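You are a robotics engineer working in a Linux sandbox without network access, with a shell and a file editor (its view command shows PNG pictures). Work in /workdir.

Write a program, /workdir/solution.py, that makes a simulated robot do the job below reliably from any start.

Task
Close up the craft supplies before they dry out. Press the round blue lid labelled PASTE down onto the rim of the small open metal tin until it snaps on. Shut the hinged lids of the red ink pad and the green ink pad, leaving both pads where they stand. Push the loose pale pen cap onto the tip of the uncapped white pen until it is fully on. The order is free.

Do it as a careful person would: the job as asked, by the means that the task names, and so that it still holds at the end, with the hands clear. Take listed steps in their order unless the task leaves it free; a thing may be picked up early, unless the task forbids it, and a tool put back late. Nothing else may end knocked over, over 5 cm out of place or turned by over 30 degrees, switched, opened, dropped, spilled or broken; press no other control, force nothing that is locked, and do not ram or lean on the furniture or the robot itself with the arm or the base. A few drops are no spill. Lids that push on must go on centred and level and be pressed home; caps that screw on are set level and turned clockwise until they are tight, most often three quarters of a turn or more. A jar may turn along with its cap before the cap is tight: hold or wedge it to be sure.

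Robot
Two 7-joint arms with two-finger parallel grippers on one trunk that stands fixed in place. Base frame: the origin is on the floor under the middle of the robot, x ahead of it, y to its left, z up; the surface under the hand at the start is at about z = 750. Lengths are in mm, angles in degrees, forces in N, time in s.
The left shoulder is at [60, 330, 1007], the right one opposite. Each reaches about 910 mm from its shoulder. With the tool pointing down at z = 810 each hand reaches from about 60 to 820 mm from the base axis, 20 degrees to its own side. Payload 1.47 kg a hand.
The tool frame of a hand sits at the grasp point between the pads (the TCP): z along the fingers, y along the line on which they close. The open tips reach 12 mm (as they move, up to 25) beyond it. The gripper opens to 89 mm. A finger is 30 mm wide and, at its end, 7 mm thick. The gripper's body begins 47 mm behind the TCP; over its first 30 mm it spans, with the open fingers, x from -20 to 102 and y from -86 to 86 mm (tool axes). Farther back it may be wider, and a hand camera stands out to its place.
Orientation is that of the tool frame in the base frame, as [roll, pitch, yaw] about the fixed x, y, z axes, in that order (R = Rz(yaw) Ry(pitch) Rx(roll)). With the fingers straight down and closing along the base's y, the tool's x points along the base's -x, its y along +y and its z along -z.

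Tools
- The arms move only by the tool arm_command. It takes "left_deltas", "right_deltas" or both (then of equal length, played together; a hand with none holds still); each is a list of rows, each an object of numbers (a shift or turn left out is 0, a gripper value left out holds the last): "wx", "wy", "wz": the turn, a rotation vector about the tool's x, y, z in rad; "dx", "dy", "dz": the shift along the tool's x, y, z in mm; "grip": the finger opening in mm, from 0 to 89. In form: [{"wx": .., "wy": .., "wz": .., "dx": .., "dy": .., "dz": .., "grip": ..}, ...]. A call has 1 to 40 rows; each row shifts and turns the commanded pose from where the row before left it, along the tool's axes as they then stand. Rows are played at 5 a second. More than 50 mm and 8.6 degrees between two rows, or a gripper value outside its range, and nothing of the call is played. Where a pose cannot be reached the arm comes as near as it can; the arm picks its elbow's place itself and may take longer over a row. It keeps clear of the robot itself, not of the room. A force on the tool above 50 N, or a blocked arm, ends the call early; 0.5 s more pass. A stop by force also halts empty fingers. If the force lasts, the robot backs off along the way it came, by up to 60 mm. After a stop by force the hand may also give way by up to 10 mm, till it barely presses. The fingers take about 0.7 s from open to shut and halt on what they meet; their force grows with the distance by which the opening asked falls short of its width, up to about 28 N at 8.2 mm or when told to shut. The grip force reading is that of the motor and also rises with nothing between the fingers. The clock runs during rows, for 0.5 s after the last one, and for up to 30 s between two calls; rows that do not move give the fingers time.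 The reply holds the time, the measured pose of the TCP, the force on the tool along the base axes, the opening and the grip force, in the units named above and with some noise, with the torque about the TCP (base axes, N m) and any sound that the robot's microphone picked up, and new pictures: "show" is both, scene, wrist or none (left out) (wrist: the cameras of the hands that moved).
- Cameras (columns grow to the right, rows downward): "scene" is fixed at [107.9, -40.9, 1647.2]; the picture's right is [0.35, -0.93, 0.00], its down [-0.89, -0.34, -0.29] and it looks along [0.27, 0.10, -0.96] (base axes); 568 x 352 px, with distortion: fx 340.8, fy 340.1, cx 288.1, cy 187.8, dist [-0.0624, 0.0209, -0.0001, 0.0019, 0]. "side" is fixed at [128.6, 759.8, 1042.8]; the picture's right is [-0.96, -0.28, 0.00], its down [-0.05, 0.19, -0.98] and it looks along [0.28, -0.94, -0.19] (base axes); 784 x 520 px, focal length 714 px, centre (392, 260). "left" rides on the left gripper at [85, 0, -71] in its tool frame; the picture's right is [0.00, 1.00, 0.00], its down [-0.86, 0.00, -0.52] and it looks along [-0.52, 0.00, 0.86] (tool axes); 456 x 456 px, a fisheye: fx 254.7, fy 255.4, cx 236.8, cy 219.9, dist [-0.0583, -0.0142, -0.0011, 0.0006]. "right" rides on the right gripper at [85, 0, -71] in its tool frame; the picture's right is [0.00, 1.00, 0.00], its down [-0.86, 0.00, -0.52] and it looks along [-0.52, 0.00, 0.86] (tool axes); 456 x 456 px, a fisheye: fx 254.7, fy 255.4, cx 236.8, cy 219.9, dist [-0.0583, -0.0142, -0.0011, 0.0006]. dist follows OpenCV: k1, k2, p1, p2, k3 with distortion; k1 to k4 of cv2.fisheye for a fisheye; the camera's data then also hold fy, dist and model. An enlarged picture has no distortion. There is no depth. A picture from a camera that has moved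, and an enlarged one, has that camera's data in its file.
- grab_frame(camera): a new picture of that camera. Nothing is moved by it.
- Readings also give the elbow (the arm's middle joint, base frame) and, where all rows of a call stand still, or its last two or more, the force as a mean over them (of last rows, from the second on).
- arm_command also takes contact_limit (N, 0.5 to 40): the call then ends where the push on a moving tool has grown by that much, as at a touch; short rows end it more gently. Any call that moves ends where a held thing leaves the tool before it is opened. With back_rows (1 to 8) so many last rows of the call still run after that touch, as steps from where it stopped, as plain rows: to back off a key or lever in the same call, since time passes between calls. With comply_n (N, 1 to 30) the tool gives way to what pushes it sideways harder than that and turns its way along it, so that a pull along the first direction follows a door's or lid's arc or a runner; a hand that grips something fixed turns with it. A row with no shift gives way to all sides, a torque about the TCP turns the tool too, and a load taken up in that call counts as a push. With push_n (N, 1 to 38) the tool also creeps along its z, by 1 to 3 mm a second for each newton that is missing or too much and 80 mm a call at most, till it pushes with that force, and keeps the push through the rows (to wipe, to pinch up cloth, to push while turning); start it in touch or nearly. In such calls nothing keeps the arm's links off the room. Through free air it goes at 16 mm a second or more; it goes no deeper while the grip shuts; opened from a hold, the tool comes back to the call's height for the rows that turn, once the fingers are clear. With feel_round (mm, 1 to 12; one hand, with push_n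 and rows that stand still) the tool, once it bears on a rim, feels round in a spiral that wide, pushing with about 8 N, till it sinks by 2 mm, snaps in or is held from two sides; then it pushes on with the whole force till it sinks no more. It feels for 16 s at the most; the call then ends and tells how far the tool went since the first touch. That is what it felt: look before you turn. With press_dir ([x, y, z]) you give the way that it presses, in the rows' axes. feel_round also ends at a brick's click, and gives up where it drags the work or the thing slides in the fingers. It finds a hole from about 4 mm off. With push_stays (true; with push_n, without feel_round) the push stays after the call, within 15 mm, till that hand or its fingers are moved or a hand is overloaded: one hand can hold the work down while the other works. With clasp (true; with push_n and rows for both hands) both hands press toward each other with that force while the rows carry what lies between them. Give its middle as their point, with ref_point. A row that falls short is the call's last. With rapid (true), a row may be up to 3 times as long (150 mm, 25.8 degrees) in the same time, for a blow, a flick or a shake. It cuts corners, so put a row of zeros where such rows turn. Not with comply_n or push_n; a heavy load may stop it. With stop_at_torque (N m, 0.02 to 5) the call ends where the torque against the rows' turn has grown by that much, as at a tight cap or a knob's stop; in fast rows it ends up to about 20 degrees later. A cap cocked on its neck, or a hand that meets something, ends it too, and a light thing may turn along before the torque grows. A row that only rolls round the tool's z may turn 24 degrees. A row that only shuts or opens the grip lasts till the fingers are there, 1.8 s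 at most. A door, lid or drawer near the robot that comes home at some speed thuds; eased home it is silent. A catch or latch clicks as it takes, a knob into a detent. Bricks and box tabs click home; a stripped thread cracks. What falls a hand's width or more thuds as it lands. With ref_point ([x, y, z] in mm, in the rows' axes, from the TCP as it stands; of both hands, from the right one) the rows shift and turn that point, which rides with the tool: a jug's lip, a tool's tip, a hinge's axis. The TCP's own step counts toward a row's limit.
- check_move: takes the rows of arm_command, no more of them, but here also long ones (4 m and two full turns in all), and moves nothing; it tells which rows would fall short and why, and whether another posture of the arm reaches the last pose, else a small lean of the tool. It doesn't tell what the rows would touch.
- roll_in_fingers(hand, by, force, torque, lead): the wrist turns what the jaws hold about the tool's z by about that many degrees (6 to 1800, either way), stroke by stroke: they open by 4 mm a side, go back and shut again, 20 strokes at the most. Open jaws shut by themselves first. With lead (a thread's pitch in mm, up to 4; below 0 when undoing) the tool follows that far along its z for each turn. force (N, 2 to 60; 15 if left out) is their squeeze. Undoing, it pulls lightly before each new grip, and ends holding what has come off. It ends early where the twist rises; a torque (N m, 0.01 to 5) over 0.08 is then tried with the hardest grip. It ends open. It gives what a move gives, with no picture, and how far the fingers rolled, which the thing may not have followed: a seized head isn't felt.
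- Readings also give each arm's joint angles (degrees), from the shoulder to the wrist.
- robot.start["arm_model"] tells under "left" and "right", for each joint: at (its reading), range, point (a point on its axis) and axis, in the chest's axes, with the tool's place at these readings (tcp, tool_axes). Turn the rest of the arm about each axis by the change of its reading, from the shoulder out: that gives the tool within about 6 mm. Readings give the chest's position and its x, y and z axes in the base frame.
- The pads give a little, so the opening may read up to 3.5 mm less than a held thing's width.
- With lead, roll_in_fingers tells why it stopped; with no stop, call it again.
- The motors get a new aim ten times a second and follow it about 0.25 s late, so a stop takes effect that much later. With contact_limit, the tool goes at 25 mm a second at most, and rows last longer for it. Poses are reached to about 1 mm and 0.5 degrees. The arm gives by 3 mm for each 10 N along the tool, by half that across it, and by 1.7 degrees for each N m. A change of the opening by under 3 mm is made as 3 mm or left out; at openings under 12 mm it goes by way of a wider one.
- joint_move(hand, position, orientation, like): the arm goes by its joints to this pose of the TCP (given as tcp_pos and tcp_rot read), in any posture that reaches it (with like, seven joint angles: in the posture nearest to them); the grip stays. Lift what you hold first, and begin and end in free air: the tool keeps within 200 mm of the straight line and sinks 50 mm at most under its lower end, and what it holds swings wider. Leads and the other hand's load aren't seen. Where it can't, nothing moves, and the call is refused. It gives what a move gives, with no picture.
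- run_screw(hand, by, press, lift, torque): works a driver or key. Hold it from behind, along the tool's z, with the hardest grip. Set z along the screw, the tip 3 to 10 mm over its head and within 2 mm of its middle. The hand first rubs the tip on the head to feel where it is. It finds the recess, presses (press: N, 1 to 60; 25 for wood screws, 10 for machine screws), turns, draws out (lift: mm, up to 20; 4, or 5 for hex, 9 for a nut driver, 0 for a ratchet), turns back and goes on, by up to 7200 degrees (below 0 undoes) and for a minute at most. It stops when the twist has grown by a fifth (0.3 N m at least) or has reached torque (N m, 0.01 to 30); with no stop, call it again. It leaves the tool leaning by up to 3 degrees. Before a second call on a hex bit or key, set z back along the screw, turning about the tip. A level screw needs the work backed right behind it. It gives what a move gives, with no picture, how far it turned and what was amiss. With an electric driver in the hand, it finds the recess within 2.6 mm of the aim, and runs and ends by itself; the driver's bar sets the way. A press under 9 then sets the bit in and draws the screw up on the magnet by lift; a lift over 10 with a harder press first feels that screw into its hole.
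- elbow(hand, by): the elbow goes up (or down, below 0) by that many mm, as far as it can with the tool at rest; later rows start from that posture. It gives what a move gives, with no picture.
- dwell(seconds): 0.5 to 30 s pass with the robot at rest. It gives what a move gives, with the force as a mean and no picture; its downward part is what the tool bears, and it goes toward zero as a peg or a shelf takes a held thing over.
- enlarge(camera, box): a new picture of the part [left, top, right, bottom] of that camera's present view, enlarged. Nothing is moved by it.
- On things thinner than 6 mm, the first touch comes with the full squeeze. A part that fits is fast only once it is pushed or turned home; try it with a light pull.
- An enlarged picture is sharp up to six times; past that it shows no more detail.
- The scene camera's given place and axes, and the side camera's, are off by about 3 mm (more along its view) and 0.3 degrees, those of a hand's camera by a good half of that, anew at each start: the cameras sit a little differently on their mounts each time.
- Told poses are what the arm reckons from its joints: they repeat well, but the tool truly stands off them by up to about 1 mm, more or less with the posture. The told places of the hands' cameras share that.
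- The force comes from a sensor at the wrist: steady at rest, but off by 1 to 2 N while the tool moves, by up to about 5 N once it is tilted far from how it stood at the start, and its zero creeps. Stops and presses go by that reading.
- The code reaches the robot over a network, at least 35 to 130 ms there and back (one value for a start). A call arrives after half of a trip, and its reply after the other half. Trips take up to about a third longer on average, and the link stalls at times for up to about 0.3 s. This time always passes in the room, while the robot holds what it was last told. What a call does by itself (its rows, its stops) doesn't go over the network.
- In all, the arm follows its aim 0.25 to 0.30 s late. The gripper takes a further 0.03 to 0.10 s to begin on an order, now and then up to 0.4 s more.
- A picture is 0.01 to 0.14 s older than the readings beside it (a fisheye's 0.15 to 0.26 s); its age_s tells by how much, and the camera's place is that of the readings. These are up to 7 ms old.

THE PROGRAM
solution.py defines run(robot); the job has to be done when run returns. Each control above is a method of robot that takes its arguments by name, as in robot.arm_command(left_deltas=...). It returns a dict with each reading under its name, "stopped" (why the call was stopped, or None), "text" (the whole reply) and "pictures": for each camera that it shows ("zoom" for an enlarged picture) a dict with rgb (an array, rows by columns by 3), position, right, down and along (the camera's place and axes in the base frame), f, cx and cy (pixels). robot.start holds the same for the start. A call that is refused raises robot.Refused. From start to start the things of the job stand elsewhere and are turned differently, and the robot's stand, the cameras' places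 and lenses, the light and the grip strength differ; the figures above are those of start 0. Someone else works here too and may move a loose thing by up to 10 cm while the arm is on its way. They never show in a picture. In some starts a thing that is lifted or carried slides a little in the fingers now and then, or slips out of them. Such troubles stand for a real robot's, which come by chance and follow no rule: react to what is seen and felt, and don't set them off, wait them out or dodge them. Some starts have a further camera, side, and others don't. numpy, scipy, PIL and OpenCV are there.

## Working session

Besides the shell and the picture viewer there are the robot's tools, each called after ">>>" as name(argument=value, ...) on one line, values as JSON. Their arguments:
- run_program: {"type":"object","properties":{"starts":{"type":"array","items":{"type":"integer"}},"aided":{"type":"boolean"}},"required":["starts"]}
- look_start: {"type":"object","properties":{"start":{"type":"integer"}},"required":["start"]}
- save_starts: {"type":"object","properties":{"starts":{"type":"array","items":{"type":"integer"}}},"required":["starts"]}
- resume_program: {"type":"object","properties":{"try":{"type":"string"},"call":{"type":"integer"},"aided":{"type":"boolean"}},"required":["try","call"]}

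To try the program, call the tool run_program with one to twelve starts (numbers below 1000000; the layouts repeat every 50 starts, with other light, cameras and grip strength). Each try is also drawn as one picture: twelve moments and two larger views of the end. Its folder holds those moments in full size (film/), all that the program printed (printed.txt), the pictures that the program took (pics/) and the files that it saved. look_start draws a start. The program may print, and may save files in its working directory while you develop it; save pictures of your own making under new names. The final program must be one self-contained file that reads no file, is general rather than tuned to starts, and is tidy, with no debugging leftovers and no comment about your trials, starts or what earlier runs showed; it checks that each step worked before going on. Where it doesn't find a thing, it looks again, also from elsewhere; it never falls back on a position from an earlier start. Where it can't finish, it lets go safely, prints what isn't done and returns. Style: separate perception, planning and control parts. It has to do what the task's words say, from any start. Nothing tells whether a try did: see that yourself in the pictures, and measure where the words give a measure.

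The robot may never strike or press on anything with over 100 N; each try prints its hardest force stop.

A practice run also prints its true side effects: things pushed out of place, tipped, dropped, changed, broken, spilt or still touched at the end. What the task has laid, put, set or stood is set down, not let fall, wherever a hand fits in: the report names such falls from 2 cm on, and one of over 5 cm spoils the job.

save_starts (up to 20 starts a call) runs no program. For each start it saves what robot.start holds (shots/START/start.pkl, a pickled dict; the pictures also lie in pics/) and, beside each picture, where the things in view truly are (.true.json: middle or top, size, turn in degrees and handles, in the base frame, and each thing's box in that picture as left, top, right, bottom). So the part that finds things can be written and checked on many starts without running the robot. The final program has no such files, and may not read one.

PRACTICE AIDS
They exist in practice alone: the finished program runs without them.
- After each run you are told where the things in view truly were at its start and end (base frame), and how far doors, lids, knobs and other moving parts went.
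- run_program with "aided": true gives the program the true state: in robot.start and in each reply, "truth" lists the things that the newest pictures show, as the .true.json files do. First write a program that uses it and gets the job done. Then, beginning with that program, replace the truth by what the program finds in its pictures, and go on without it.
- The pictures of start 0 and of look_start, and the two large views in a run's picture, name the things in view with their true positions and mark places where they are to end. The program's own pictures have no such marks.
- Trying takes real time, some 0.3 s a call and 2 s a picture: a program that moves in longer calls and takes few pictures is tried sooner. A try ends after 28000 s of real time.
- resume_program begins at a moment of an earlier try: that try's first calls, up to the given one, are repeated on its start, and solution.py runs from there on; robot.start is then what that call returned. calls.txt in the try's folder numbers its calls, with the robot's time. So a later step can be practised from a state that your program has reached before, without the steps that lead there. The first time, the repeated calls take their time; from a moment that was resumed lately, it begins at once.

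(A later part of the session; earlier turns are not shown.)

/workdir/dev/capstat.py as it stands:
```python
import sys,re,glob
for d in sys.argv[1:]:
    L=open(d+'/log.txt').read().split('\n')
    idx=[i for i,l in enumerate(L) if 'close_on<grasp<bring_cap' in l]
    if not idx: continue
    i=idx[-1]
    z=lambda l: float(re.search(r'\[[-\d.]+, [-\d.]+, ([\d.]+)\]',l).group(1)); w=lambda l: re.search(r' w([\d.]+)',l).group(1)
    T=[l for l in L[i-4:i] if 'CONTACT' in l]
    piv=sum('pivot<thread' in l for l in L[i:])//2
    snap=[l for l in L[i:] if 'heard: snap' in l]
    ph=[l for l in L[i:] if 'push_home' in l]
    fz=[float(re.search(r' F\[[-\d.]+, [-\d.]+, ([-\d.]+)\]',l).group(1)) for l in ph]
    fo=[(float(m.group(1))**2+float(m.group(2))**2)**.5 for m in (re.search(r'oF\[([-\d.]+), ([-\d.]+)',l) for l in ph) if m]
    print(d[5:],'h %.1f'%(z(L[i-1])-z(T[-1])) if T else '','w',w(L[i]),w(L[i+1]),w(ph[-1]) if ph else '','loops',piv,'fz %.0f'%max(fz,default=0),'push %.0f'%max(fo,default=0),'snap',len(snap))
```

>>> run_program(starts=[13,39,36,5,17,10,18,1], aided=true)

```text
start 13: the program ran to its end; ended at 334 s after 198 calls; force stops 0; side effects: none; picture: runs/031_start13/film.png
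truly, at the start (base frame, mm): paste tin middle [269.0, 2.0, 761.0], turned 146.0 degrees; lid of the red ink pad middle [429.0, 150.0, 789.0], turned to 95.0 degrees (shut 0.0, open 125.0); lid of the green ink pad middle [428.0, -290.0, 789.0], turned to 95.0 degrees (shut 0.0, open 125.0); white pen middle [396.0, -42.0, 754.0], turned -102.0 degrees; leaf sticker middle [580.0, 151.0, 771.0], its own corners [[573.0, 164.0, 771.0], [573.0, 147.0, 770.0], [587.0, 137.0, 771.0], [586.0, 154.0, 771.0]], 100% lying open; pink flower sticker middle [599.0, 125.0, 771.0], its own corners [[591.0, 138.0, 771.0], [587.0, 118.0, 770.0], [607.0, 113.0, 771.0], [610.0, 133.0, 771.0]], 100% lying open; orange flower sticker middle [577.0, 194.0, 771.0], its own corners [[564.0, 202.0, 771.0], [562.0, 189.0, 771.0], [588.0, 185.0, 771.0], [586.0, 204.0, 771.0]], 100% lying open; amber flower sticker middle [608.0, 167.0, 771.0], its own corners [[598.0, 179.0, 771.0], [596.0, 158.0, 771.0], [622.0, 161.0, 772.0], [619.0, 176.0, 772.0]], 100% lying open; red ink pad middle [390.0, 150.0, 756.0], turned -90.0 degrees; leaf sticker middle [638.0, 140.0, 772.0], its own corners [[632.0, 149.0, 772.0], [631.0, 126.0, 771.0], [643.0, 132.0, 772.0], [644.0, 153.0, 772.0]], 100% lying open; olive sprig sticker middle [613.0, 209.0, 772.0], its own corners [[605.0, 223.0, 772.0], [603.0, 194.0, 772.0], [620.0, 198.0, 772.0], [624.0, 223.0, 772.0]], 100% lying open; flower sticker book middle [634.0, 184.0, 761.0], turned -59.0 degrees; green elastic of the sticker book middle [641.0, 102.0, 755.0], its own corners [[615.0, 92.0, 751.0], [619.0, 80.0, 751.0], [634.0, 88.0, 752.0], [678.0, 133.0, 759.0]], 61% lying open; mint flower sticker middle [664.0, 162.0, 772.0], its own corners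 [[658.0, 174.0, 772.0], [656.0, 151.0, 772.0], [674.0, 153.0, 772.0], [673.0, 171.0, 773.0]], 100% lying open; leaf sticker middle [658.0, 206.0, 773.0], its own corners [[646.0, 215.0, 773.0], [649.0, 203.0, 773.0], [670.0, 196.0, 773.0], [668.0, 210.0, 773.0]], 100% lying open; amber flower sticker middle [640.0, 236.0, 773.0], its own corners [[630.0, 246.0, 773.0], [630.0, 226.0, 772.0], [650.0, 226.0, 773.0], [655.0, 240.0, 773.0]], 100% lying open
truly, at the end (base frame, mm): paste tin middle [269.0, 2.0, 761.0], turned 146.0 degrees; lid of the red ink pad middle [388.0, 150.0, 765.0], turned to -0.0 degrees (shut 0.0, open 125.0); lid of the green ink pad middle [389.0, -291.0, 765.0], turned to -0.0 degrees (shut 0.0, open 125.0); white pen middle [410.0, -40.0, 755.0], turned -108.0 degrees; green ink pad middle [389.0, -291.0, 756.0], turned -89.0 degrees; scrap of backing paper middle [535.0, -335.0, 751.0], its own corners [[515.0, -319.0, 752.0], [523.0, -358.0, 752.0], [555.0, -351.0, 751.0], [546.0, -312.0, 751.0]], 100% lying open; scrap of backing paper middle [560.0, -380.0, 751.0], its own corners [[544.0, -355.0, 752.0], [531.0, -373.0, 752.0], [576.0, -405.0, 753.0], [588.0, -387.0, 753.0]], 100% lying open; cover of the dark sticker book middle [609.0, 347.0, 760.0], turned to -0.0 degrees (shut 0.0, open 183.0); buy gifts sticker middle [567.0, -263.0, 753.0], its own corners [[566.0, -250.0, 753.0], [555.0, -279.0, 753.0], [568.0, -275.0, 753.0], [580.0, -246.0, 753.0]], 100% lying open; dark sticker book middle [609.0, 346.0, 755.0], turned -57.0 degrees; red gift tag middle [570.0, 550.0, 751.0], turned -82.0 degrees; red ink pad middle [388.0, 150.0, 756.0], turned -90.0 degrees; robin sticker middle [615.0, -291.0, 753.0], its own corners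 [[603.0, -281.0, 753.0], [604.0, -308.0, 753.0], [624.0, -305.0, 753.0], [625.0, -277.0, 753.0]], 100% lying open; orange flower sticker middle [577.0, 194.0, 771.0], its own corners [[564.0, 202.0, 771.0], [562.0, 189.0, 771.0], [588.0, 185.0, 771.0], [586.0, 204.0, 771.0]], 100% lying open; bake cookies sticker middle [604.0, -239.0, 753.0], its own corners [[604.0, -224.0, 753.0], [590.0, -259.0, 753.0], [604.0, -253.0, 753.0], [618.0, -218.0, 753.0]], 100% lying open; sticker palette board middle [624.0, -271.0, 751.0], turned -117.0 degrees
truly, parts that move: lid of the red ink pad turns from 0 (shut) to 125 (open) degrees: 95 at the start, -0 to 95 on the way, -0 at the end; lid of the green ink pad turns from 0 (shut) to 125 (open) degrees: 95 at the start, -0 to 95 on the way, -0 at the end; cover of the dark sticker book turns from 0 (shut) to 183 (open) degrees: -0 at the start, -0 to -0 on the way, -0 at the end
Everything is closed.
END real 388s calls 198

start 39: the program ran to its end; ended at 285 s after 188 calls; force stops 0; side effects: none; picture: runs/031_start39/film.png
truly, at the start (base frame, mm): paste tin middle [302.0, 165.0, 761.0], turned 67.0 degrees; lid of the red ink pad middle [479.0, 250.0, 789.0], turned to 95.0 degrees (shut 0.0, open 125.0); lid of the green ink pad middle [478.0, -190.0, 789.0], turned to 95.0 degrees (shut 0.0, open 125.0); white pen middle [446.0, 57.0, 754.0], turned -102.0 degrees; red ink pad middle [440.0, 250.0, 756.0], turned -90.0 degrees; leaf sticker middle [630.0, 251.0, 771.0], its own corners [[623.0, 264.0, 771.0], [623.0, 247.0, 770.0], [637.0, 237.0, 771.0], [636.0, 254.0, 771.0]], 100% lying open; orange flower sticker middle [627.0, 294.0, 771.0], its own corners [[614.0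, 302.0, 771.0], [612.0, 289.0, 771.0], [638.0, 285.0, 771.0], [636.0, 304.0, 771.0]], 100% lying open; green ink pad middle [440.0, -190.0, 756.0], turned -90.0 degrees; pink flower sticker middle [649.0, 225.0, 771.0], its own corners [[641.0, 238.0, 771.0], [637.0, 218.0, 770.0], [657.0, 213.0, 771.0], [660.0, 233.0, 771.0]], 100% lying open; amber flower sticker middle [658.0, 267.0, 771.0], its own corners [[648.0, 279.0, 771.0], [646.0, 258.0, 771.0], [672.0, 261.0, 772.0], [669.0, 276.0, 772.0]], 100% lying open; white pen cap middle [371.0, -95.0, 755.0], turned -180.0 degrees; olive sprig sticker middle [663.0, 309.0, 772.0], its own corners [[655.0, 323.0, 772.0], [653.0, 294.0, 772.0], [670.0, 298.0, 772.0], [674.0, 323.0, 772.0]], 100% lying open; paste tin lid middle [470.0, -20.0, 754.0], turned -90.0 degrees; leaf sticker middle [688.0, 240.0, 772.0], its own corners [[682.0, 249.0, 772.0], [681.0, 226.0, 771.0], [693.0, 232.0, 772.0], [694.0, 253.0, 772.0]], 100% lying open; flower sticker book middle [684.0, 284.0, 761.0], turned -59.0 degrees; green elastic of the sticker book middle [691.0, 202.0, 755.0], its own corners [[665.0, 192.0, 751.0], [669.0, 180.0, 751.0], [684.0, 188.0, 752.0], [728.0, 233.0, 759.0]], 61% lying open
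truly, at the end (base frame, mm): paste tin middle [301.0, 164.0, 761.0], turned 67.0 degrees; lid of the red ink pad middle [439.0, 250.0, 765.0], turned to -0.0 degrees (shut 0.0, open 125.0); lid of the green ink pad middle [439.0, -190.0, 765.0], turned to -0.0 degrees (shut 0.0, open 125.0); white pen middle [438.0, 57.0, 755.0], turned -100.0 degrees; red ink pad middle [439.0, 250.0, 756.0], turned -90.0 degrees; green ink pad middle [439.0, -190.0, 756.0], turned -90.0 degrees; paste tin lid middle [301.0, 164.0, 771.0], turned 50.0 degrees; orange flower sticker middle [627.0, 294.0, 771.0], its own corners [[614.0, 302.0, 771.0], [612.0, 289.0, 771.0], [638.0, 285.0, 771.0], [636.0, 304.0, 771.0]], 100% lying open; scrap of backing paper middle [610.0, -280.0, 751.0], its own corners [[594.0, -255.0, 752.0], [581.0, -273.0, 752.0], [626.0, -305.0, 753.0], [639.0, -287.0, 753.0]], 100% lying open; scrap of backing paper middle [585.0, -235.0, 751.0], its own corners [[565.0, -219.0, 752.0], [573.0, -258.0, 752.0], [605.0, -251.0, 751.0], [596.0, -212.0, 751.0]], 100% lying open; cover of the dark sticker book middle [659.0, 447.0, 760.0], turned to -0.0 degrees (shut 0.0, open 183.0); leaf sticker middle [630.0, 251.0, 771.0], its own corners [[623.0, 264.0, 771.0], [623.0, 247.0, 770.0], [637.0, 237.0, 771.0], [636.0, 254.0, 771.0]], 100% lying open; dark sticker book middle [659.0, 446.0, 755.0], turned -57.0 degrees; olive sprig sticker middle [663.0, 309.0, 772.0], its own corners [[655.0, 323.0, 772.0], [653.0, 294.0, 772.0], [670.0, 298.0, 772.0], [674.0, 323.0, 772.0]], 100% lying open; amber flower sticker middle [658.0, 267.0, 771.0], its own corners [[648.0, 279.0, 771.0], [646.0, 258.0, 771.0], [672.0, 261.0, 772.0], [669.0, 276.0, 772.0]], 100% lying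 open; amber flower sticker middle [690.0, 336.0, 773.0], its own corners [[680.0, 346.0, 773.0], [680.0, 326.0, 772.0], [700.0, 326.0, 773.0], [705.0, 340.0, 773.0]], 100% lying open
truly, parts that move: lid of the red ink pad turns from 0 (shut) to 125 (open) degrees: 95 at the start, -0 to 95 on the way, -0 at the end; lid of the green ink pad turns from 0 (shut) to 125 (open) degrees: 95 at the start, -0 to 95 on the way, -0 at the end; cover of the dark sticker book turns from 0 (shut) to 183 (open) degrees: -0 at the start, -0 to -0 on the way, -0 at the end
Everything is closed.
END real 334s calls 188

start 36: the program ran to its end; ended at 290 s after 185 calls; force stops 0; side effects: none; picture: runs/031_start36/film.png
truly, at the start (base frame, mm): paste tin middle [359.0, 154.0, 761.0], turned 70.0 degrees; lid of the red ink pad middle [529.0, 250.0, 789.0], turned to 95.0 degrees (shut 0.0, open 125.0); lid of the green ink pad middle [528.0, -190.0, 789.0], turned to 95.0 degrees (shut 0.0, open 125.0); white pen middle [496.0, 57.0, 754.0], turned -102.0 degrees; green ink pad middle [490.0, -190.0, 756.0], turned -90.0 degrees; buy gifts sticker middle [667.0, -163.0, 753.0], its own corners [[666.0, -150.0, 753.0], [655.0, -180.0, 753.0], [668.0, -175.0, 753.0], [680.0, -146.0, 753.0]], 100% lying open; scrap of backing paper middle [635.0, -235.0, 751.0], its own corners [[615.0, -219.0, 752.0], [623.0, -258.0, 752.0], [655.0, -251.0, 751.0], [646.0, -212.0, 751.0]], 100% lying open; red ink pad middle [490.0, 250.0, 756.0], turned -90.0 degrees; bake cookies sticker middle [704.0, -139.0, 753.0], its own corners [[704.0, -124.0, 753.0], [690.0, -159.0, 753.0], [704.0, -153.0, 753.0], [718.0, -118.0, 753.0]], 100% lying open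; robin sticker middle [715.0, -191.0, 753.0], its own corners [[703.0, -181.0, 753.0], [704.0, -208.0, 753.0], [724.0, -205.0, 753.0], [725.0, -178.0, 753.0]], 100% lying open; scrap of backing paper middle [660.0, -280.0, 751.0], its own corners [[644.0, -255.0, 752.0], [631.0, -273.0, 752.0], [676.0, -305.0, 753.0], [689.0, -287.0, 753.0]], 100% lying open; paste tin lid middle [520.0, -20.0, 754.0], turned -90.0 degrees; sticker palette board middle [724.0, -171.0, 751.0], turned -117.0 degrees; white pen cap middle [421.0, -95.0, 755.0], turned -180.0 degrees; holly sticker middle [736.0, -150.0, 753.0], its own corners [[727.0, -143.0, 753.0], [731.0, -167.0, 753.0], [740.0, -165.0, 753.0], [746.0, -137.0, 753.0]], 100% lying open; fir tree sticker middle [753.0, -211.0, 753.0], its own corners [[740.0, -197.0, 753.0], [739.0, -216.0, 753.0], [766.0, -223.0, 753.0], [766.0, -206.0, 753.0]], 100% lying open
truly, at the end (base frame, mm): paste tin middle [359.0, 154.0, 761.0], turned 70.0 degrees; lid of the red ink pad middle [489.0, 250.0, 765.0], turned to -0.0 degrees (shut 0.0, open 125.0); lid of the green ink pad middle [489.0, -190.0, 765.0], turned to -0.0 degrees (shut 0.0, open 125.0); white pen middle [485.0, 52.0, 755.0], turned 81.0 degrees; red ink pad middle [489.0, 250.0, 756.0], turned -90.0 degrees; paste tin lid middle [359.0, 154.0, 771.0], turned 150.0 degrees; green ink pad middle [489.0, -190.0, 756.0], turned -90.0 degrees; orange flower sticker middle [677.0, 294.0, 771.0], its own corners [[664.0, 302.0, 771.0], [662.0, 289.0, 771.0], [688.0, 285.0, 771.0], [686.0, 304.0, 771.0]], 100% lying open; scrap of backing paper middle [635.0, -235.0, 751.0], its own corners [[615.0, -219.0, 752.0], [623.0, -258.0, 752.0], [655.0, -251.0, 751.0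], [646.0, -212.0, 751.0]], 100% lying open; scrap of backing paper middle [660.0, -280.0, 751.0], its own corners [[644.0, -255.0, 752.0], [631.0, -273.0, 752.0], [676.0, -305.0, 753.0], [689.0, -287.0, 753.0]], 100% lying open; leaf sticker middle [680.0, 251.0, 771.0], its own corners [[673.0, 264.0, 771.0], [673.0, 247.0, 770.0], [687.0, 237.0, 771.0], [686.0, 254.0, 771.0]], 100% lying open; cover of the dark sticker book middle [709.0, 447.0, 760.0], turned to -0.0 degrees (shut 0.0, open 183.0); dark sticker book middle [709.0, 446.0, 755.0], turned -57.0 degrees; olive sprig sticker middle [713.0, 309.0, 772.0], its own corners [[705.0, 323.0, 772.0], [703.0, 294.0, 772.0], [720.0, 298.0, 772.0], [724.0, 323.0, 772.0]], 100% lying open; amber flower sticker middle [708.0, 267.0, 771.0], its own corners [[698.0, 279.0, 771.0], [696.0, 258.0, 771.0], [722.0, 261.0, 772.0], [719.0, 276.0, 772.0]], 100% lying open; pink flower sticker middle [699.0, 225.0, 771.0], its own corners [[691.0, 238.0, 771.0], [687.0, 218.0, 770.0], [707.0, 213.0, 771.0], [710.0, 233.0, 771.0]], 100% lying open
truly, parts that move: lid of the red ink pad turns from 0 (shut) to 125 (open) degrees: 95 at the start, -0 to 95 on the way, -0 at the end; lid of the green ink pad turns from 0 (shut) to 125 (open) degrees: 95 at the start, -0 to 95 on the way, -0 at the end; cover of the dark sticker book turns from 0 (shut) to 183 (open) degrees: -0 at the start, -0 to -0 on the way, -0 at the end
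Everything is closed.
END real 357s calls 185

start 5: the program ran to its end; ended at 286 s after 186 calls; force stops 0; side effects: none; picture: runs/031_start5/film.png
truly, at the start (base frame, mm): paste tin middle [252.0, 144.0, 761.0], turned -153.0 degrees; lid of the red ink pad middle [429.0, 200.0, 789.0], turned to 95.0 degrees (shut 0.0, open 125.0); lid of the green ink pad middle [428.0, -240.0, 789.0], turned to 95.0 degrees (shut 0.0, open 125.0); white pen middle [396.0, 8.0, 754.0], turned -102.0 degrees; amber flower sticker middle [608.0, 217.0, 771.0], its own corners [[598.0, 229.0, 771.0], [596.0, 208.0, 771.0], [622.0, 211.0, 772.0], [619.0, 226.0, 772.0]], 100% lying open; leaf sticker middle [638.0, 190.0, 772.0], its own corners [[632.0, 199.0, 772.0], [631.0, 176.0, 771.0], [643.0, 182.0, 772.0], [644.0, 203.0, 772.0]], 100% lying open; mint flower sticker middle [664.0, 212.0, 772.0], its own corners [[658.0, 224.0, 772.0], [656.0, 201.0, 772.0], [674.0, 203.0, 772.0], [673.0, 221.0, 773.0]], 100% lying open; olive sprig sticker middle [613.0, 259.0, 772.0], its own corners [[605.0, 273.0, 772.0], [603.0, 244.0, 772.0], [620.0, 248.0, 772.0], [624.0, 273.0, 772.0]], 100% lying open; leaf sticker middle [658.0, 256.0, 773.0], its own corners [[646.0, 265.0, 773.0], [649.0, 253.0, 773.0], [670.0, 246.0, 773.0], [668.0, 260.0, 773.0]], 100% lying open; pink flower sticker middle [599.0, 175.0, 771.0], its own corners [[591.0, 188.0, 771.0], [587.0, 168.0, 770.0], [607.0, 163.0, 771.0], [610.0, 183.0, 771.0]], 100% lying open; leaf sticker middle [580.0, 201.0, 771.0], its own corners [[573.0, 214.0, 771.0], [573.0, 197.0, 770.0], [587.0, 187.0, 771.0], [586.0, 204.0, 771.0]], 100% lying open; orange flower sticker middle [577.0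, 244.0, 771.0], its own corners [[564.0, 252.0, 771.0], [562.0, 239.0, 771.0], [588.0, 235.0, 771.0], [586.0, 254.0, 771.0]], 100% lying open; amber flower sticker middle [640.0, 286.0, 773.0], its own corners [[630.0, 296.0, 773.0], [630.0, 276.0, 772.0], [650.0, 276.0, 773.0], [655.0, 290.0, 773.0]], 100% lying open; flower sticker book middle [634.0, 234.0, 761.0], turned -59.0 degrees; leafy blossom sticker middle [698.0, 233.0, 773.0], its own corners [[686.0, 247.0, 773.0], [687.0, 210.0, 773.0], [706.0, 214.0, 773.0], [708.0, 256.0, 772.0]], 100% lying open; orange flower sticker middle [685.0, 271.0, 772.0], its own corners [[676.0, 281.0, 773.0], [675.0, 260.0, 773.0], [689.0, 257.0, 773.0], [694.0, 280.0, 772.0]], 100% lying open
truly, at the end (base frame, mm): paste tin middle [252.0, 145.0, 761.0], turned -153.0 degrees; lid of the red ink pad middle [389.0, 200.0, 765.0], turned to -0.0 degrees (shut 0.0, open 125.0); lid of the green ink pad middle [390.0, -240.0, 765.0], turned to -0.0 degrees (shut 0.0, open 125.0); white pen middle [388.0, 7.0, 755.0], turned -101.0 degrees; green ink pad middle [390.0, -240.0, 756.0], turned -90.0 degrees; scrap of backing paper middle [560.0, -330.0, 751.0], its own corners [[544.0, -305.0, 752.0], [531.0, -323.0, 752.0], [576.0, -355.0, 753.0], [589.0, -337.0, 753.0]], 100% lying open; scrap of backing paper middle [535.0, -285.0, 751.0], its own corners [[515.0, -269.0, 752.0], [523.0, -308.0, 752.0], [555.0, -301.0, 751.0], [546.0, -262.0, 751.0]], 100% lying open; red ink pad middle [389.0, 200.0, 756.0], turned -90.0 degrees; cover of the dark sticker book middle [609.0, 397.0, 760.0], turned to -0.0 degrees (shut 0.0, open 183.0); dark sticker book middle [609.0, 396.0, 755.0], turned -57.0 degrees; orange flower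 sticker middle [577.0, 244.0, 771.0], its own corners [[564.0, 252.0, 771.0], [562.0, 239.0, 771.0], [588.0, 235.0, 771.0], [586.0, 254.0, 771.0]], 100% lying open; olive sprig sticker middle [613.0, 259.0, 772.0], its own corners [[605.0, 273.0, 772.0], [603.0, 244.0, 772.0], [620.0, 248.0, 772.0], [624.0, 273.0, 772.0]], 100% lying open; buy gifts sticker middle [567.0, -213.0, 753.0], its own corners [[566.0, -200.0, 753.0], [555.0, -229.0, 753.0], [568.0, -225.0, 753.0], [580.0, -196.0, 753.0]], 100% lying open; leaf sticker middle [580.0, 201.0, 771.0], its own corners [[573.0, 214.0, 771.0], [573.0, 197.0, 770.0], [587.0, 187.0, 771.0], [586.0, 204.0, 771.0]], 100% lying open; amber flower sticker middle [640.0, 286.0, 773.0], its own corners [[630.0, 296.0, 773.0], [630.0, 276.0, 772.0], [650.0, 276.0, 773.0], [655.0, 290.0, 773.0]], 100% lying open; paste tin lid middle [252.0, 145.0, 771.0], turned 50.0 degrees
truly, parts that move: lid of the red ink pad turns from 0 (shut) to 125 (open) degrees: 95 at the start, -0 to 95 on the way, -0 at the end; lid of the green ink pad turns from 0 (shut) to 125 (open) degrees: 95 at the start, -0 to 95 on the way, -0 at the end; cover of the dark sticker book turns from 0 (shut) to 183 (open) degrees: -0 at the start, -0 to -0 on the way, -0 at the end
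Everything is closed.
END real 362s calls 186

start 17: the program ran to its end; ended at 285 s after 183 calls; force stops 0; side effects: none; picture: runs/031_start17/film.png
truly, at the start (base frame, mm): paste tin middle [393.0, 82.0, 761.0], turned -170.0 degrees; lid of the red ink pad middle [429.0, 200.0, 789.0], turned to 95.0 degrees (shut 0.0, open 125.0); lid of the green ink pad middle [428.0, -240.0, 789.0], turned to 95.0 degrees (shut 0.0, open 125.0); white pen middle [396.0, 8.0, 754.0], turned -102.0 degrees; leaf sticker middle [580.0, 201.0, 771.0], its own corners [[573.0, 214.0, 771.0], [573.0, 197.0, 770.0], [587.0, 187.0, 771.0], [586.0, 204.0, 771.0]], 100% lying open; pink flower sticker middle [599.0, 175.0, 771.0], its own corners [[591.0, 188.0, 771.0], [587.0, 168.0, 770.0], [607.0, 163.0, 771.0], [610.0, 183.0, 771.0]], 100% lying open; red ink pad middle [390.0, 200.0, 756.0], turned -90.0 degrees; orange flower sticker middle [577.0, 244.0, 771.0], its own corners [[564.0, 252.0, 771.0], [562.0, 239.0, 771.0], [588.0, 235.0, 771.0], [586.0, 254.0, 771.0]], 100% lying open; amber flower sticker middle [608.0, 217.0, 771.0], its own corners [[598.0, 229.0, 771.0], [596.0, 208.0, 771.0], [622.0, 211.0, 772.0], [619.0, 226.0, 772.0]], 100% lying open; leaf sticker middle [638.0, 190.0, 772.0], its own corners [[632.0, 199.0, 772.0], [631.0, 176.0, 771.0], [643.0, 182.0, 772.0], [644.0, 203.0, 772.0]], 100% lying open; green elastic of the sticker book middle [641.0, 152.0, 755.0], its own corners [[615.0, 142.0, 751.0], [619.0, 130.0, 751.0], [634.0, 138.0, 752.0], [678.0, 183.0, 759.0]], 61% lying open; olive sprig sticker middle [613.0, 259.0, 772.0], its own corners [[605.0, 273.0, 772.0], [603.0, 244.0, 772.0], [620.0, 248.0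, 772.0], [624.0, 273.0, 772.0]], 100% lying open; flower sticker book middle [634.0, 234.0, 761.0], turned -59.0 degrees; green ink pad middle [390.0, -240.0, 756.0], turned -90.0 degrees; mint flower sticker middle [664.0, 212.0, 772.0], its own corners [[658.0, 224.0, 772.0], [656.0, 201.0, 772.0], [674.0, 203.0, 772.0], [673.0, 221.0, 773.0]], 100% lying open; leaf sticker middle [658.0, 256.0, 773.0], its own corners [[646.0, 265.0, 773.0], [649.0, 253.0, 773.0], [670.0, 246.0, 773.0], [668.0, 260.0, 773.0]], 100% lying open
truly, at the end (base frame, mm): paste tin middle [391.0, 83.0, 761.0], turned -169.0 degrees; lid of the red ink pad middle [389.0, 200.0, 765.0], turned to -0.0 degrees (shut 0.0, open 125.0); lid of the green ink pad middle [388.0, -240.0, 765.0], turned to -0.0 degrees (shut 0.0, open 125.0); white pen middle [388.0, 7.0, 755.0], turned 79.0 degrees; green ink pad middle [388.0, -240.0, 756.0], turned -90.0 degrees; scrap of backing paper middle [560.0, -330.0, 751.0], its own corners [[544.0, -305.0, 752.0], [531.0, -323.0, 752.0], [576.0, -355.0, 753.0], [589.0, -337.0, 753.0]], 100% lying open; scrap of backing paper middle [535.0, -285.0, 751.0], its own corners [[515.0, -269.0, 752.0], [523.0, -308.0, 752.0], [555.0, -301.0, 751.0], [546.0, -262.0, 751.0]], 100% lying open; red ink pad middle [389.0, 200.0, 756.0], turned -89.0 degrees; cover of the dark sticker book middle [609.0, 397.0, 760.0], turned to -0.0 degrees (shut 0.0, open 183.0); dark sticker book middle [609.0, 396.0, 755.0], turned -57.0 degrees; orange flower sticker middle [577.0, 244.0, 771.0], its own corners [[564.0, 252.0, 771.0], [562.0, 239.0, 771.0], [588.0, 235.0, 771.0], [586.0, 254.0, 771.0]], 100% lying open; olive sprig sticker middle [613.0, 259.0, 772.0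], its own corners [[605.0, 273.0, 772.0], [603.0, 244.0, 772.0], [620.0, 248.0, 772.0], [624.0, 273.0, 772.0]], 100% lying open; buy gifts sticker middle [567.0, -213.0, 753.0], its own corners [[566.0, -200.0, 753.0], [555.0, -229.0, 753.0], [568.0, -225.0, 753.0], [580.0, -196.0, 753.0]], 100% lying open; leaf sticker middle [580.0, 201.0, 771.0], its own corners [[573.0, 214.0, 771.0], [573.0, 197.0, 770.0], [587.0, 187.0, 771.0], [586.0, 204.0, 771.0]], 100% lying open; amber flower sticker middle [640.0, 286.0, 773.0], its own corners [[630.0, 296.0, 773.0], [630.0, 276.0, 772.0], [650.0, 276.0, 773.0], [655.0, 290.0, 773.0]], 100% lying open; red gift tag middle [570.0, 600.0, 751.0], turned -82.0 degrees
truly, parts that move: lid of the red ink pad turns from 0 (shut) to 125 (open) degrees: 95 at the start, -0 to 95 on the way, -0 at the end; lid of the green ink pad turns from 0 (shut) to 125 (open) degrees: 95 at the start, 0 to 95 on the way, -0 at the end; cover of the dark sticker book turns from 0 (shut) to 183 (open) degrees: -0 at the start, -0 to -0 on the way, -0 at the end
Everything is closed.
END real 349s calls 183

start 10: the program ran to its end; ended at 333 s after 210 calls; force stops 0; side effects: none; picture: runs/031_start10/film.png
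truly, at the start (base frame, mm): paste tin middle [595.0, -27.0, 761.0], turned -150.0 degrees; lid of the red ink pad middle [479.0, 200.0, 789.0], turned to 95.0 degrees (shut 0.0, open 125.0); lid of the green ink pad middle [478.0, -240.0, 789.0], turned to 95.0 degrees (shut 0.0, open 125.0); white pen middle [446.0, 7.0, 754.0], turned -102.0 degrees; green ink pad middle [440.0, -240.0, 756.0], turned -90.0 degrees; red ink pad middle [440.0, 200.0, 756.0], turned -90.0 degrees; scrap of backing paper middle [585.0, -285.0, 751.0], its own corners [[565.0, -269.0, 752.0], [573.0, -308.0, 752.0], [605.0, -301.0, 751.0], [596.0, -262.0, 751.0]], 100% lying open; white pen cap middle [371.0, -145.0, 755.0], turned -180.0 degrees; scrap of backing paper middle [610.0, -330.0, 751.0], its own corners [[594.0, -305.0, 752.0], [581.0, -323.0, 752.0], [626.0, -355.0, 753.0], [639.0, -337.0, 753.0]], 100% lying open; buy gifts sticker middle [617.0, -213.0, 753.0], its own corners [[616.0, -200.0, 753.0], [605.0, -229.0, 753.0], [618.0, -225.0, 753.0], [630.0, -196.0, 753.0]], 100% lying open; robin sticker middle [665.0, -241.0, 753.0], its own corners [[653.0, -231.0, 753.0], [654.0, -258.0, 753.0], [674.0, -255.0, 753.0], [675.0, -227.0, 753.0]], 100% lying open; paste tin lid middle [470.0, -70.0, 754.0], turned -90.0 degrees; bake cookies sticker middle [654.0, -189.0, 753.0], its own corners [[654.0, -174.0, 753.0], [640.0, -209.0, 753.0], [654.0, -203.0, 753.0], [668.0, -168.0, 753.0]], 100% lying open; leaf sticker middle [630.0, 201.0, 771.0], its own corners [[623.0, 214.0, 771.0], [623.0, 197.0, 770.0], [637.0, 187.0, 771.0], [636.0, 204.0, 771.0]], 100% lying open; orange flower sticker middle [627.0, 244.0, 771.0], its own corners [[614.0, 252.0, 771.0],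 [612.0, 239.0, 771.0], [638.0, 235.0, 771.0], [636.0, 254.0, 771.0]], 100% lying open; sticker palette board middle [674.0, -221.0, 751.0], turned -117.0 degrees
truly, at the end (base frame, mm): paste tin middle [595.0, -27.0, 761.0], turned -150.0 degrees; lid of the red ink pad middle [439.0, 200.0, 765.0], turned to -0.0 degrees (shut 0.0, open 125.0); lid of the green ink pad middle [439.0, -240.0, 765.0], turned to -0.0 degrees (shut 0.0, open 125.0); white pen middle [420.0, 7.0, 755.0], turned 70.0 degrees; green ink pad middle [439.0, -240.0, 756.0], turned -90.0 degrees; red ink pad middle [439.0, 200.0, 756.0], turned -90.0 degrees; scrap of backing paper middle [585.0, -285.0, 751.0], its own corners [[565.0, -269.0, 752.0], [573.0, -308.0, 752.0], [605.0, -301.0, 751.0], [596.0, -262.0, 751.0]], 100% lying open; scrap of backing paper middle [610.0, -330.0, 751.0], its own corners [[594.0, -305.0, 752.0], [581.0, -323.0, 752.0], [626.0, -355.0, 753.0], [639.0, -337.0, 753.0]], 100% lying open; cover of the dark sticker book middle [659.0, 397.0, 760.0], turned to -0.0 degrees (shut 0.0, open 183.0); dark sticker book middle [659.0, 396.0, 755.0], turned -57.0 degrees; orange flower sticker middle [627.0, 244.0, 771.0], its own corners [[614.0, 252.0, 771.0], [612.0, 239.0, 771.0], [638.0, 235.0, 771.0], [636.0, 254.0, 771.0]], 100% lying open; buy gifts sticker middle [617.0, -213.0, 753.0], its own corners [[616.0, -200.0, 753.0], [605.0, -229.0, 753.0], [618.0, -225.0, 753.0], [630.0, -196.0, 753.0]], 100% lying open; olive sprig sticker middle [663.0, 259.0, 772.0], its own corners [[655.0, 273.0, 772.0], [653.0, 244.0, 772.0], [670.0, 248.0, 772.0], [674.0, 273.0, 772.0]], 100% lying open; leaf sticker middle [630.0, 201.0, 771.0], its own corners [[623.0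, 214.0, 771.0], [623.0, 197.0, 770.0], [637.0, 187.0, 771.0], [636.0, 204.0, 771.0]], 100% lying open; red gift tag middle [620.0, 600.0, 751.0], turned -82.0 degrees; amber flower sticker middle [690.0, 286.0, 773.0], its own corners [[680.0, 296.0, 773.0], [680.0, 276.0, 772.0], [700.0, 276.0, 773.0], [705.0, 290.0, 773.0]], 100% lying open
truly, parts that move: lid of the red ink pad turns from 0 (shut) to 125 (open) degrees: 95 at the start, -0 to 95 on the way, -0 at the end; lid of the green ink pad turns from 0 (shut) to 125 (open) degrees: 95 at the start, -0 to 95 on the way, -0 at the end; cover of the dark sticker book turns from 0 (shut) to 183 (open) degrees: -0 at the start, -0 to -0 on the way, -0 at the end
Everything is closed.
END real 390s calls 210

start 18: the program ran to its end; ended at 334 s after 204 calls; force stops 0; side effects: none; picture: runs/031_start18/film.png
truly, at the start (base frame, mm): paste tin middle [452.0, 239.0, 761.0], turned -91.0 degrees; lid of the red ink pad middle [479.0, 150.0, 789.0], turned to 95.0 degrees (shut 0.0, open 125.0); lid of the green ink pad middle [478.0, -290.0, 789.0], turned to 95.0 degrees (shut 0.0, open 125.0); white pen middle [446.0, -43.0, 754.0], turned -102.0 degrees; red ink pad middle [440.0, 150.0, 756.0], turned -90.0 degrees; white pen cap middle [371.0, -195.0, 755.0], turned -180.0 degrees; green ink pad middle [440.0, -290.0, 756.0], turned -90.0 degrees; leaf sticker middle [630.0, 151.0, 771.0], its own corners [[623.0, 164.0, 771.0], [623.0, 147.0, 770.0], [637.0, 137.0, 771.0], [636.0, 154.0, 771.0]], 100% lying open; orange flower sticker middle [627.0, 194.0, 771.0], its own corners [[614.0, 202.0, 771.0], [612.0, 189.0, 771.0], [638.0, 185.0, 771.0], [636.0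, 204.0, 771.0]], 100% lying open; pink flower sticker middle [649.0, 125.0, 771.0], its own corners [[641.0, 138.0, 771.0], [637.0, 118.0, 770.0], [657.0, 113.0, 771.0], [660.0, 133.0, 771.0]], 100% lying open; paste tin lid middle [470.0, -120.0, 754.0], turned -90.0 degrees; amber flower sticker middle [658.0, 167.0, 771.0], its own corners [[648.0, 179.0, 771.0], [646.0, 158.0, 771.0], [672.0, 161.0, 772.0], [669.0, 176.0, 772.0]], 100% lying open; olive sprig sticker middle [663.0, 209.0, 772.0], its own corners [[655.0, 223.0, 772.0], [653.0, 194.0, 772.0], [670.0, 198.0, 772.0], [674.0, 223.0, 772.0]], 100% lying open; leaf sticker middle [688.0, 140.0, 772.0], its own corners [[682.0, 149.0, 772.0], [681.0, 126.0, 771.0], [693.0, 132.0, 772.0], [694.0, 153.0, 772.0]], 100% lying open; flower sticker book middle [684.0, 184.0, 761.0], turned -59.0 degrees; green elastic of the sticker book middle [691.0, 102.0, 755.0], its own corners [[665.0, 92.0, 751.0], [669.0, 80.0, 751.0], [684.0, 88.0, 752.0], [728.0, 133.0, 759.0]], 61% lying open
truly, at the end (base frame, mm): paste tin middle [452.0, 238.0, 761.0], turned -91.0 degrees; lid of the red ink pad middle [439.0, 150.0, 765.0], turned to -0.0 degrees (shut 0.0, open 125.0); lid of the green ink pad middle [440.0, -290.0, 765.0], turned to -0.0 degrees (shut 0.0, open 125.0); white pen middle [438.0, -41.0, 755.0], turned -101.0 degrees; green ink pad middle [440.0, -290.0, 756.0], turned -90.0 degrees; paste tin lid middle [452.0, 238.0, 771.0], turned -110.0 degrees; scrap of backing paper middle [585.0, -335.0, 751.0], its own corners [[565.0, -319.0, 752.0], [573.0, -358.0, 752.0], [605.0, -351.0, 751.0], [596.0, -312.0, 751.0]], 100% lying open; scrap of backing paper middle [610.0, -380.0, 751.0], its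 own corners [[594.0, -355.0, 752.0], [581.0, -373.0, 752.0], [626.0, -405.0, 753.0], [638.0, -387.0, 753.0]], 100% lying open; red ink pad middle [439.0, 150.0, 756.0], turned -90.0 degrees; buy gifts sticker middle [617.0, -263.0, 753.0], its own corners [[616.0, -250.0, 753.0], [605.0, -279.0, 753.0], [618.0, -275.0, 753.0], [630.0, -246.0, 753.0]], 100% lying open; cover of the dark sticker book middle [659.0, 347.0, 760.0], turned to -0.0 degrees (shut 0.0, open 183.0); dark sticker book middle [659.0, 346.0, 755.0], turned -57.0 degrees; red gift tag middle [620.0, 550.0, 751.0], turned -82.0 degrees; robin sticker middle [665.0, -291.0, 753.0], its own corners [[653.0, -281.0, 753.0], [654.0, -308.0, 753.0], [674.0, -305.0, 753.0], [675.0, -277.0, 753.0]], 100% lying open; orange flower sticker middle [627.0, 194.0, 771.0], its own corners [[614.0, 202.0, 771.0], [612.0, 189.0, 771.0], [638.0, 185.0, 771.0], [636.0, 204.0, 771.0]], 100% lying open; bake cookies sticker middle [654.0, -239.0, 753.0], its own corners [[654.0, -224.0, 753.0], [640.0, -259.0, 753.0], [654.0, -253.0, 753.0], [668.0, -218.0, 753.0]], 100% lying open
truly, parts that move: lid of the red ink pad turns from 0 (shut) to 125 (open) degrees: 95 at the start, -0 to 95 on the way, -0 at the end; lid of the green ink pad turns from 0 (shut) to 125 (open) degrees: 95 at the start, -0 to 95 on the way, -0 at the end; cover of the dark sticker book turns from 0 (shut) to 183 (open) degrees: -0 at the start, -0 to -0 on the way, -0 at the end
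While capping the pen: joint_move was refused: it found no way there; nothing moved.
Everything is closed.
END real 394s calls 204

start 1: the program ran to its end; ended at 285 s after 188 calls; force stops 0; side effects: none; picture: runs/031_start1/film.png
truly, at the start (base frame, mm): paste tin middle [351.0, 189.0, 761.0], turned -42.0 degrees; lid of the red ink pad middle [479.0, 200.0, 789.0], turned to 95.0 degrees (shut 0.0, open 125.0); lid of the green ink pad middle [478.0, -240.0, 789.0], turned to 95.0 degrees (shut 0.0, open 125.0); white pen middle [446.0, 7.0, 754.0], turned -102.0 degrees; leaf sticker middle [630.0, 201.0, 771.0], its own corners [[623.0, 214.0, 771.0], [623.0, 197.0, 770.0], [637.0, 187.0, 771.0], [636.0, 204.0, 771.0]], 100% lying open; orange flower sticker middle [627.0, 244.0, 771.0], its own corners [[614.0, 252.0, 771.0], [612.0, 239.0, 771.0], [638.0, 235.0, 771.0], [636.0, 254.0, 771.0]], 100% lying open; pink flower sticker middle [649.0, 175.0, 771.0], its own corners [[641.0, 188.0, 771.0], [637.0, 168.0, 770.0], [657.0, 163.0, 771.0], [660.0, 183.0, 771.0]], 100% lying open; red ink pad middle [440.0, 200.0, 756.0], turned -90.0 degrees; amber flower sticker middle [658.0, 217.0, 771.0], its own corners [[648.0, 229.0, 771.0], [646.0, 208.0, 771.0], [672.0, 211.0, 772.0], [669.0, 226.0, 772.0]], 100% lying open; olive sprig sticker middle [663.0, 259.0, 772.0], its own corners [[655.0, 273.0, 772.0], [653.0, 244.0, 772.0], [670.0, 248.0, 772.0], [674.0, 273.0, 772.0]], 100% lying open; leaf sticker middle [688.0, 190.0, 772.0], its own corners [[682.0, 199.0, 772.0], [681.0, 176.0, 771.0], [693.0, 182.0, 772.0], [694.0, 203.0, 772.0]], 100% lying open; green ink pad middle [440.0, -240.0, 756.0], turned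 -90.0 degrees; flower sticker book middle [684.0, 234.0, 761.0], turned -59.0 degrees; green elastic of the sticker book middle [691.0, 152.0, 755.0], its own corners [[665.0, 142.0, 751.0], [669.0, 130.0, 751.0], [684.0, 138.0, 752.0], [728.0, 183.0, 759.0]], 61% lying open; mint flower sticker middle [714.0, 212.0, 772.0], its own corners [[708.0, 224.0, 772.0], [706.0, 201.0, 772.0], [724.0, 203.0, 772.0], [723.0, 221.0, 773.0]], 100% lying open; scrap of backing paper middle [585.0, -285.0, 751.0], its own corners [[565.0, -269.0, 752.0], [573.0, -308.0, 752.0], [605.0, -301.0, 751.0], [596.0, -262.0, 751.0]], 100% lying open
truly, at the end (base frame, mm): paste tin middle [351.0, 190.0, 761.0], turned -42.0 degrees; lid of the red ink pad middle [439.0, 200.0, 765.0], turned to -0.0 degrees (shut 0.0, open 125.0); lid of the green ink pad middle [438.0, -240.0, 765.0], turned to -0.0 degrees (shut 0.0, open 125.0); white pen middle [439.0, 7.0, 755.0], turned -101.0 degrees; green ink pad middle [438.0, -240.0, 756.0], turned -90.0 degrees; paste tin lid middle [351.0, 190.0, 771.0], turned 60.0 degrees; red ink pad middle [439.0, 200.0, 756.0], turned -90.0 degrees; scrap of backing paper middle [585.0, -285.0, 751.0], its own corners [[565.0, -269.0, 752.0], [573.0, -308.0, 752.0], [605.0, -301.0, 751.0], [596.0, -262.0, 751.0]], 100% lying open; scrap of backing paper middle [610.0, -330.0, 751.0], its own corners [[594.0, -305.0, 752.0], [581.0, -323.0, 752.0], [626.0, -355.0, 753.0], [639.0, -337.0, 753.0]], 100% lying open; cover of the dark sticker book middle [659.0, 397.0, 760.0], turned to -0.0 degrees (shut 0.0, open 183.0); dark sticker book middle [659.0, 396.0, 755.0], turned -57.0 degrees; orange flower sticker middle [627.0, 244.0, 771.0], its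 own corners [[614.0, 252.0, 771.0], [612.0, 239.0, 771.0], [638.0, 235.0, 771.0], [636.0, 254.0, 771.0]], 100% lying open; buy gifts sticker middle [617.0, -213.0, 753.0], its own corners [[616.0, -200.0, 753.0], [605.0, -229.0, 753.0], [618.0, -225.0, 753.0], [630.0, -196.0, 753.0]], 100% lying open; olive sprig sticker middle [663.0, 259.0, 772.0], its own corners [[655.0, 273.0, 772.0], [653.0, 244.0, 772.0], [670.0, 248.0, 772.0], [674.0, 273.0, 772.0]], 100% lying open; leaf sticker middle [630.0, 201.0, 771.0], its own corners [[623.0, 214.0, 771.0], [623.0, 197.0, 770.0], [637.0, 187.0, 771.0], [636.0, 204.0, 771.0]], 100% lying open; red gift tag middle [620.0, 600.0, 751.0], turned -82.0 degrees
truly, parts that move: lid of the red ink pad turns from 0 (shut) to 125 (open) degrees: 95 at the start, -0 to 95 on the way, -0 at the end; lid of the green ink pad turns from 0 (shut) to 125 (open) degrees: 95 at the start, -0 to 95 on the way, -0 at the end; cover of the dark sticker book turns from 0 (shut) to 183 (open) degrees: -0 at the start, -0 to -0 on the way, -0 at the end
Everything is closed.
END real 340s calls 188
```

```bash
cd /workdir && grep -B14 -A16 REFUSED runs/031_start18/log.txt | cut -c1-220; grep -l REFUSED runs/0[23]*/log.txt; python3 dev/capstat.py runs/031_start*; for d in runs/031_start*; do echo $d $(grep -c 'heard: click' $d/log.txt) $(grep -c 'heard: snap' $d/log.txt) $(grep -c AIMOFF $d/log.txt) $(grep 'MEASURE pen' $d/log.txt | tail -1 | grep -o 'ov[0-9]*') $(grep 'MEASURE lid' $d/log.txt | tail -1 | grep -o 'T\[.*'); done
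```

```text
#120 204s R grip<grasp<bring_cap<cap_pen       [370.1, -204.1, 812.8] y90.2 F[-0.1, 0.0, -0.3] w22.1 
#121 206s R touch_down<grasp<bring_cap<cap_pen [371.0, -203.9, 782.7] y90.2 F[0.1, -0.2, 0.1] w22.1 
#122 209s R touch_down<grasp<bring_cap<cap_pen [371.3, -203.8, 774.9] y90.2 F[0.1, -0.4, -0.1] w22.1 CONTACT
#123 210s R touch_down<grasp<bring_cap<cap_pen [371.4, -203.7, 774.8] y90.2 F[-0.3, -0.5, 2.6] w22.1 
#124 211s R grasp<bring_cap<cap_pen            [371.4, -203.7, 774.9] y90.2 F[-0.3, -0.2, 0.1] w22.1 
#125 214s R squeeze<close_on<grasp<bring_cap   [371.4, -203.7, 774.9] y90.2 F[0.0, -0.4, -0.1] w11.6 
#126 215s R rise<carry<bring_cap<cap_pen       [370.5, -203.8, 793.3] y90.2 F[0.0, 0.2, -0.1] w11.6 
#127 218s R turn_to<carry<bring_cap<cap_pen    [370.7, -203.6, 793.4] y168.6 F[0.1, 0.2, -0.2] w11.6 
#128 221s R carry<bring_cap<cap_pen            [547.8, -61.7, 793.1] y168.6 F[-0.2, 0.1, 0.1] w11.6 
#129 223s R pivot<bring_cap<cap_pen            [541.0, -61.1, 800.3] y168.5 F[-0.2, 0.2, -0.5] w11.6 
#130 224s R touch_down<bring_cap<cap_pen       [541.0, -60.9, 789.9] y168.6 F[0.3, 0.0, 0.4] w11.6 
#131 227s R touch_down<bring_cap<cap_pen       [541.1, -60.8, 781.7] y168.6 F[-0.2, 0.3, 0.2] w11.6 CONTACT
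#132 228s R touch_down<bring_cap<cap_pen       [541.2, -60.8, 781.7] y168.6 F[-0.2, -0.2, 2.7] w11.6 
#133 229s R bring_cap<cap_pen                  [540.9, -61.0, 782.3] y168.6 F[-0.2, -0.1, 0.0] w11.6 
#134 REFUSED joint_move joint_move was refused: it found no way there; nothing moved
While capping the pen: joint_move was refused: it found no way there; nothing moved.
#135 230s R grip<release<let_go                [541.2, -60.9, 782.6] y168.6 F[0.0, -0.3, 0.0] w23.5 
#136 232s R rise<release<let_go                [540.9, -60.8, 820.0] y168.6 F[-0.2, -0.2, -0.1] w23.5 
#137 233s R rise<lift_clear<let_go             [541.2, -60.9, 849.8] y168.5 F[0.2, 0.2, -0.1] w23.5 
#138 234s R lift_clear<let_go                  [540.1, -60.9, 930.0] y168.6 F[-0.1, 0.1, -0.2] w23.5 
   AIMOFF [-1.5  0.1  0. ] 0.0
#139 236s L travel<park<take<look              [380.3, 399.7, 959.9] y-159.8 F[-0.1, 0.2, -0.1] w88.7 
#140 237s R travel<look<locate<locate_pen      [428.4, -38.9, 898.2] y168.7 F[0.2, -0.1, 0.2] w23.5 
#141 238s R grip<look<locate<locate_pen        [428.6, -38.9, 898.3] y168.7 F[0.2, 0.1, 0.2] w88.7 
   v142 MEASURE pen [444.0, -42.0, 754.0] -> [444.1, -42.4, 754.5] y-11.4 s0.68 o0 ov0 n[0.0, 0.0]  T[446.0, -43.0, 754.0] y-102.0 t90
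#143 242s R travel<look<locate<bring_cap       [538.9, -61.1, 848.9] y168.7 F[-0.5, 0.0, -0.2] w88.7 
   v144 MEASURE cap [540.0, -62.0, 754.0] -> [536.3, -60.2, 754.5] y170.0 s0.58 o0 ov0 n[0.0, 0.0]  T[537.0, -59.0, 755.0] y79.0 t90
#145 243s R travel<grasp<bring_cap<cap_pen     [543.5, -60.0, 812.6] y169.9 F[-0.1, 0.2, 0.3] w88.7 
#146 245s R grip<grasp<bring_cap<cap_pen       [543.7, -60.1, 813.0] y169.9 F[-0.2, 0.3, 0.2] w22.1 
#147 247s R touch_down<grasp<bring_cap<cap_pen [543.9, -59.9, 782.2] y169.9 F[0.1, 0.2, 0.1] w22.1 
#148 250s R touch_down<grasp<bring_cap<cap_pen [543.7, -60.8, 775.0] y169.9 F[0.2, -0.1, 0.4] w22.1 CONTACT
runs/031_start18/log.txt
031_start1 h 0.0 w 11.5 11.5 11.5 loops 1 fz 0 push 13 snap 1
031_start10 h 0.0 w 11.5 11.5 11.5 loops 1 fz 0 push 9 snap 1
031_start13 h 0.0 w 11.6 11.6 11.6 loops 1 fz 0 push 7 snap 1
031_start17 h 0.0 w 11.5 11.5 10.0 loops 1 fz 3 push 12 snap 1
031_start18 h -0.2 w 11.6 11.6 11.9 loops 1 fz 0 push 9 snap 1
031_start36 h 0.0 w 11.6 11.6 9.6 loops 1 fz 0 push 12 snap 1
031_start39 h 0.0 w 11.5 11.5 11.5 loops 1 fz 0 push 13 snap 1
031_start5 h 0.0 w 11.5 11.5 11.5 loops 1 fz 0 push 13 snap 1
runs/031_start1 2 2 0 ov44 T[351.0, 190.0, 771.0] y60.0 t0
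runs/031_start10 2 2 0 ov43 T[595.0, -27.0, 771.0] y-100.0 t0
runs/031_start13 2 2 0 ov43 T[269.0, 2.0, 771.0] y60.0 t0
runs/031_start17 2 2 1 ov43 T[391.0, 83.0, 771.0] y50.0 t0
runs/031_start18 2 2 7 ov43 T[452.0, 238.0, 771.0] y-110.0 t0
runs/031_start36 2 2 0 ov43 T[359.0, 154.0, 771.0] y150.0 t0
runs/031_start39 2 2 1 ov43 T[301.0, 164.0, 771.0] y50.0 t0
runs/031_start5 2 2 0 ov43 T[252.0, 145.0, 771.0] y50.0 t0
```

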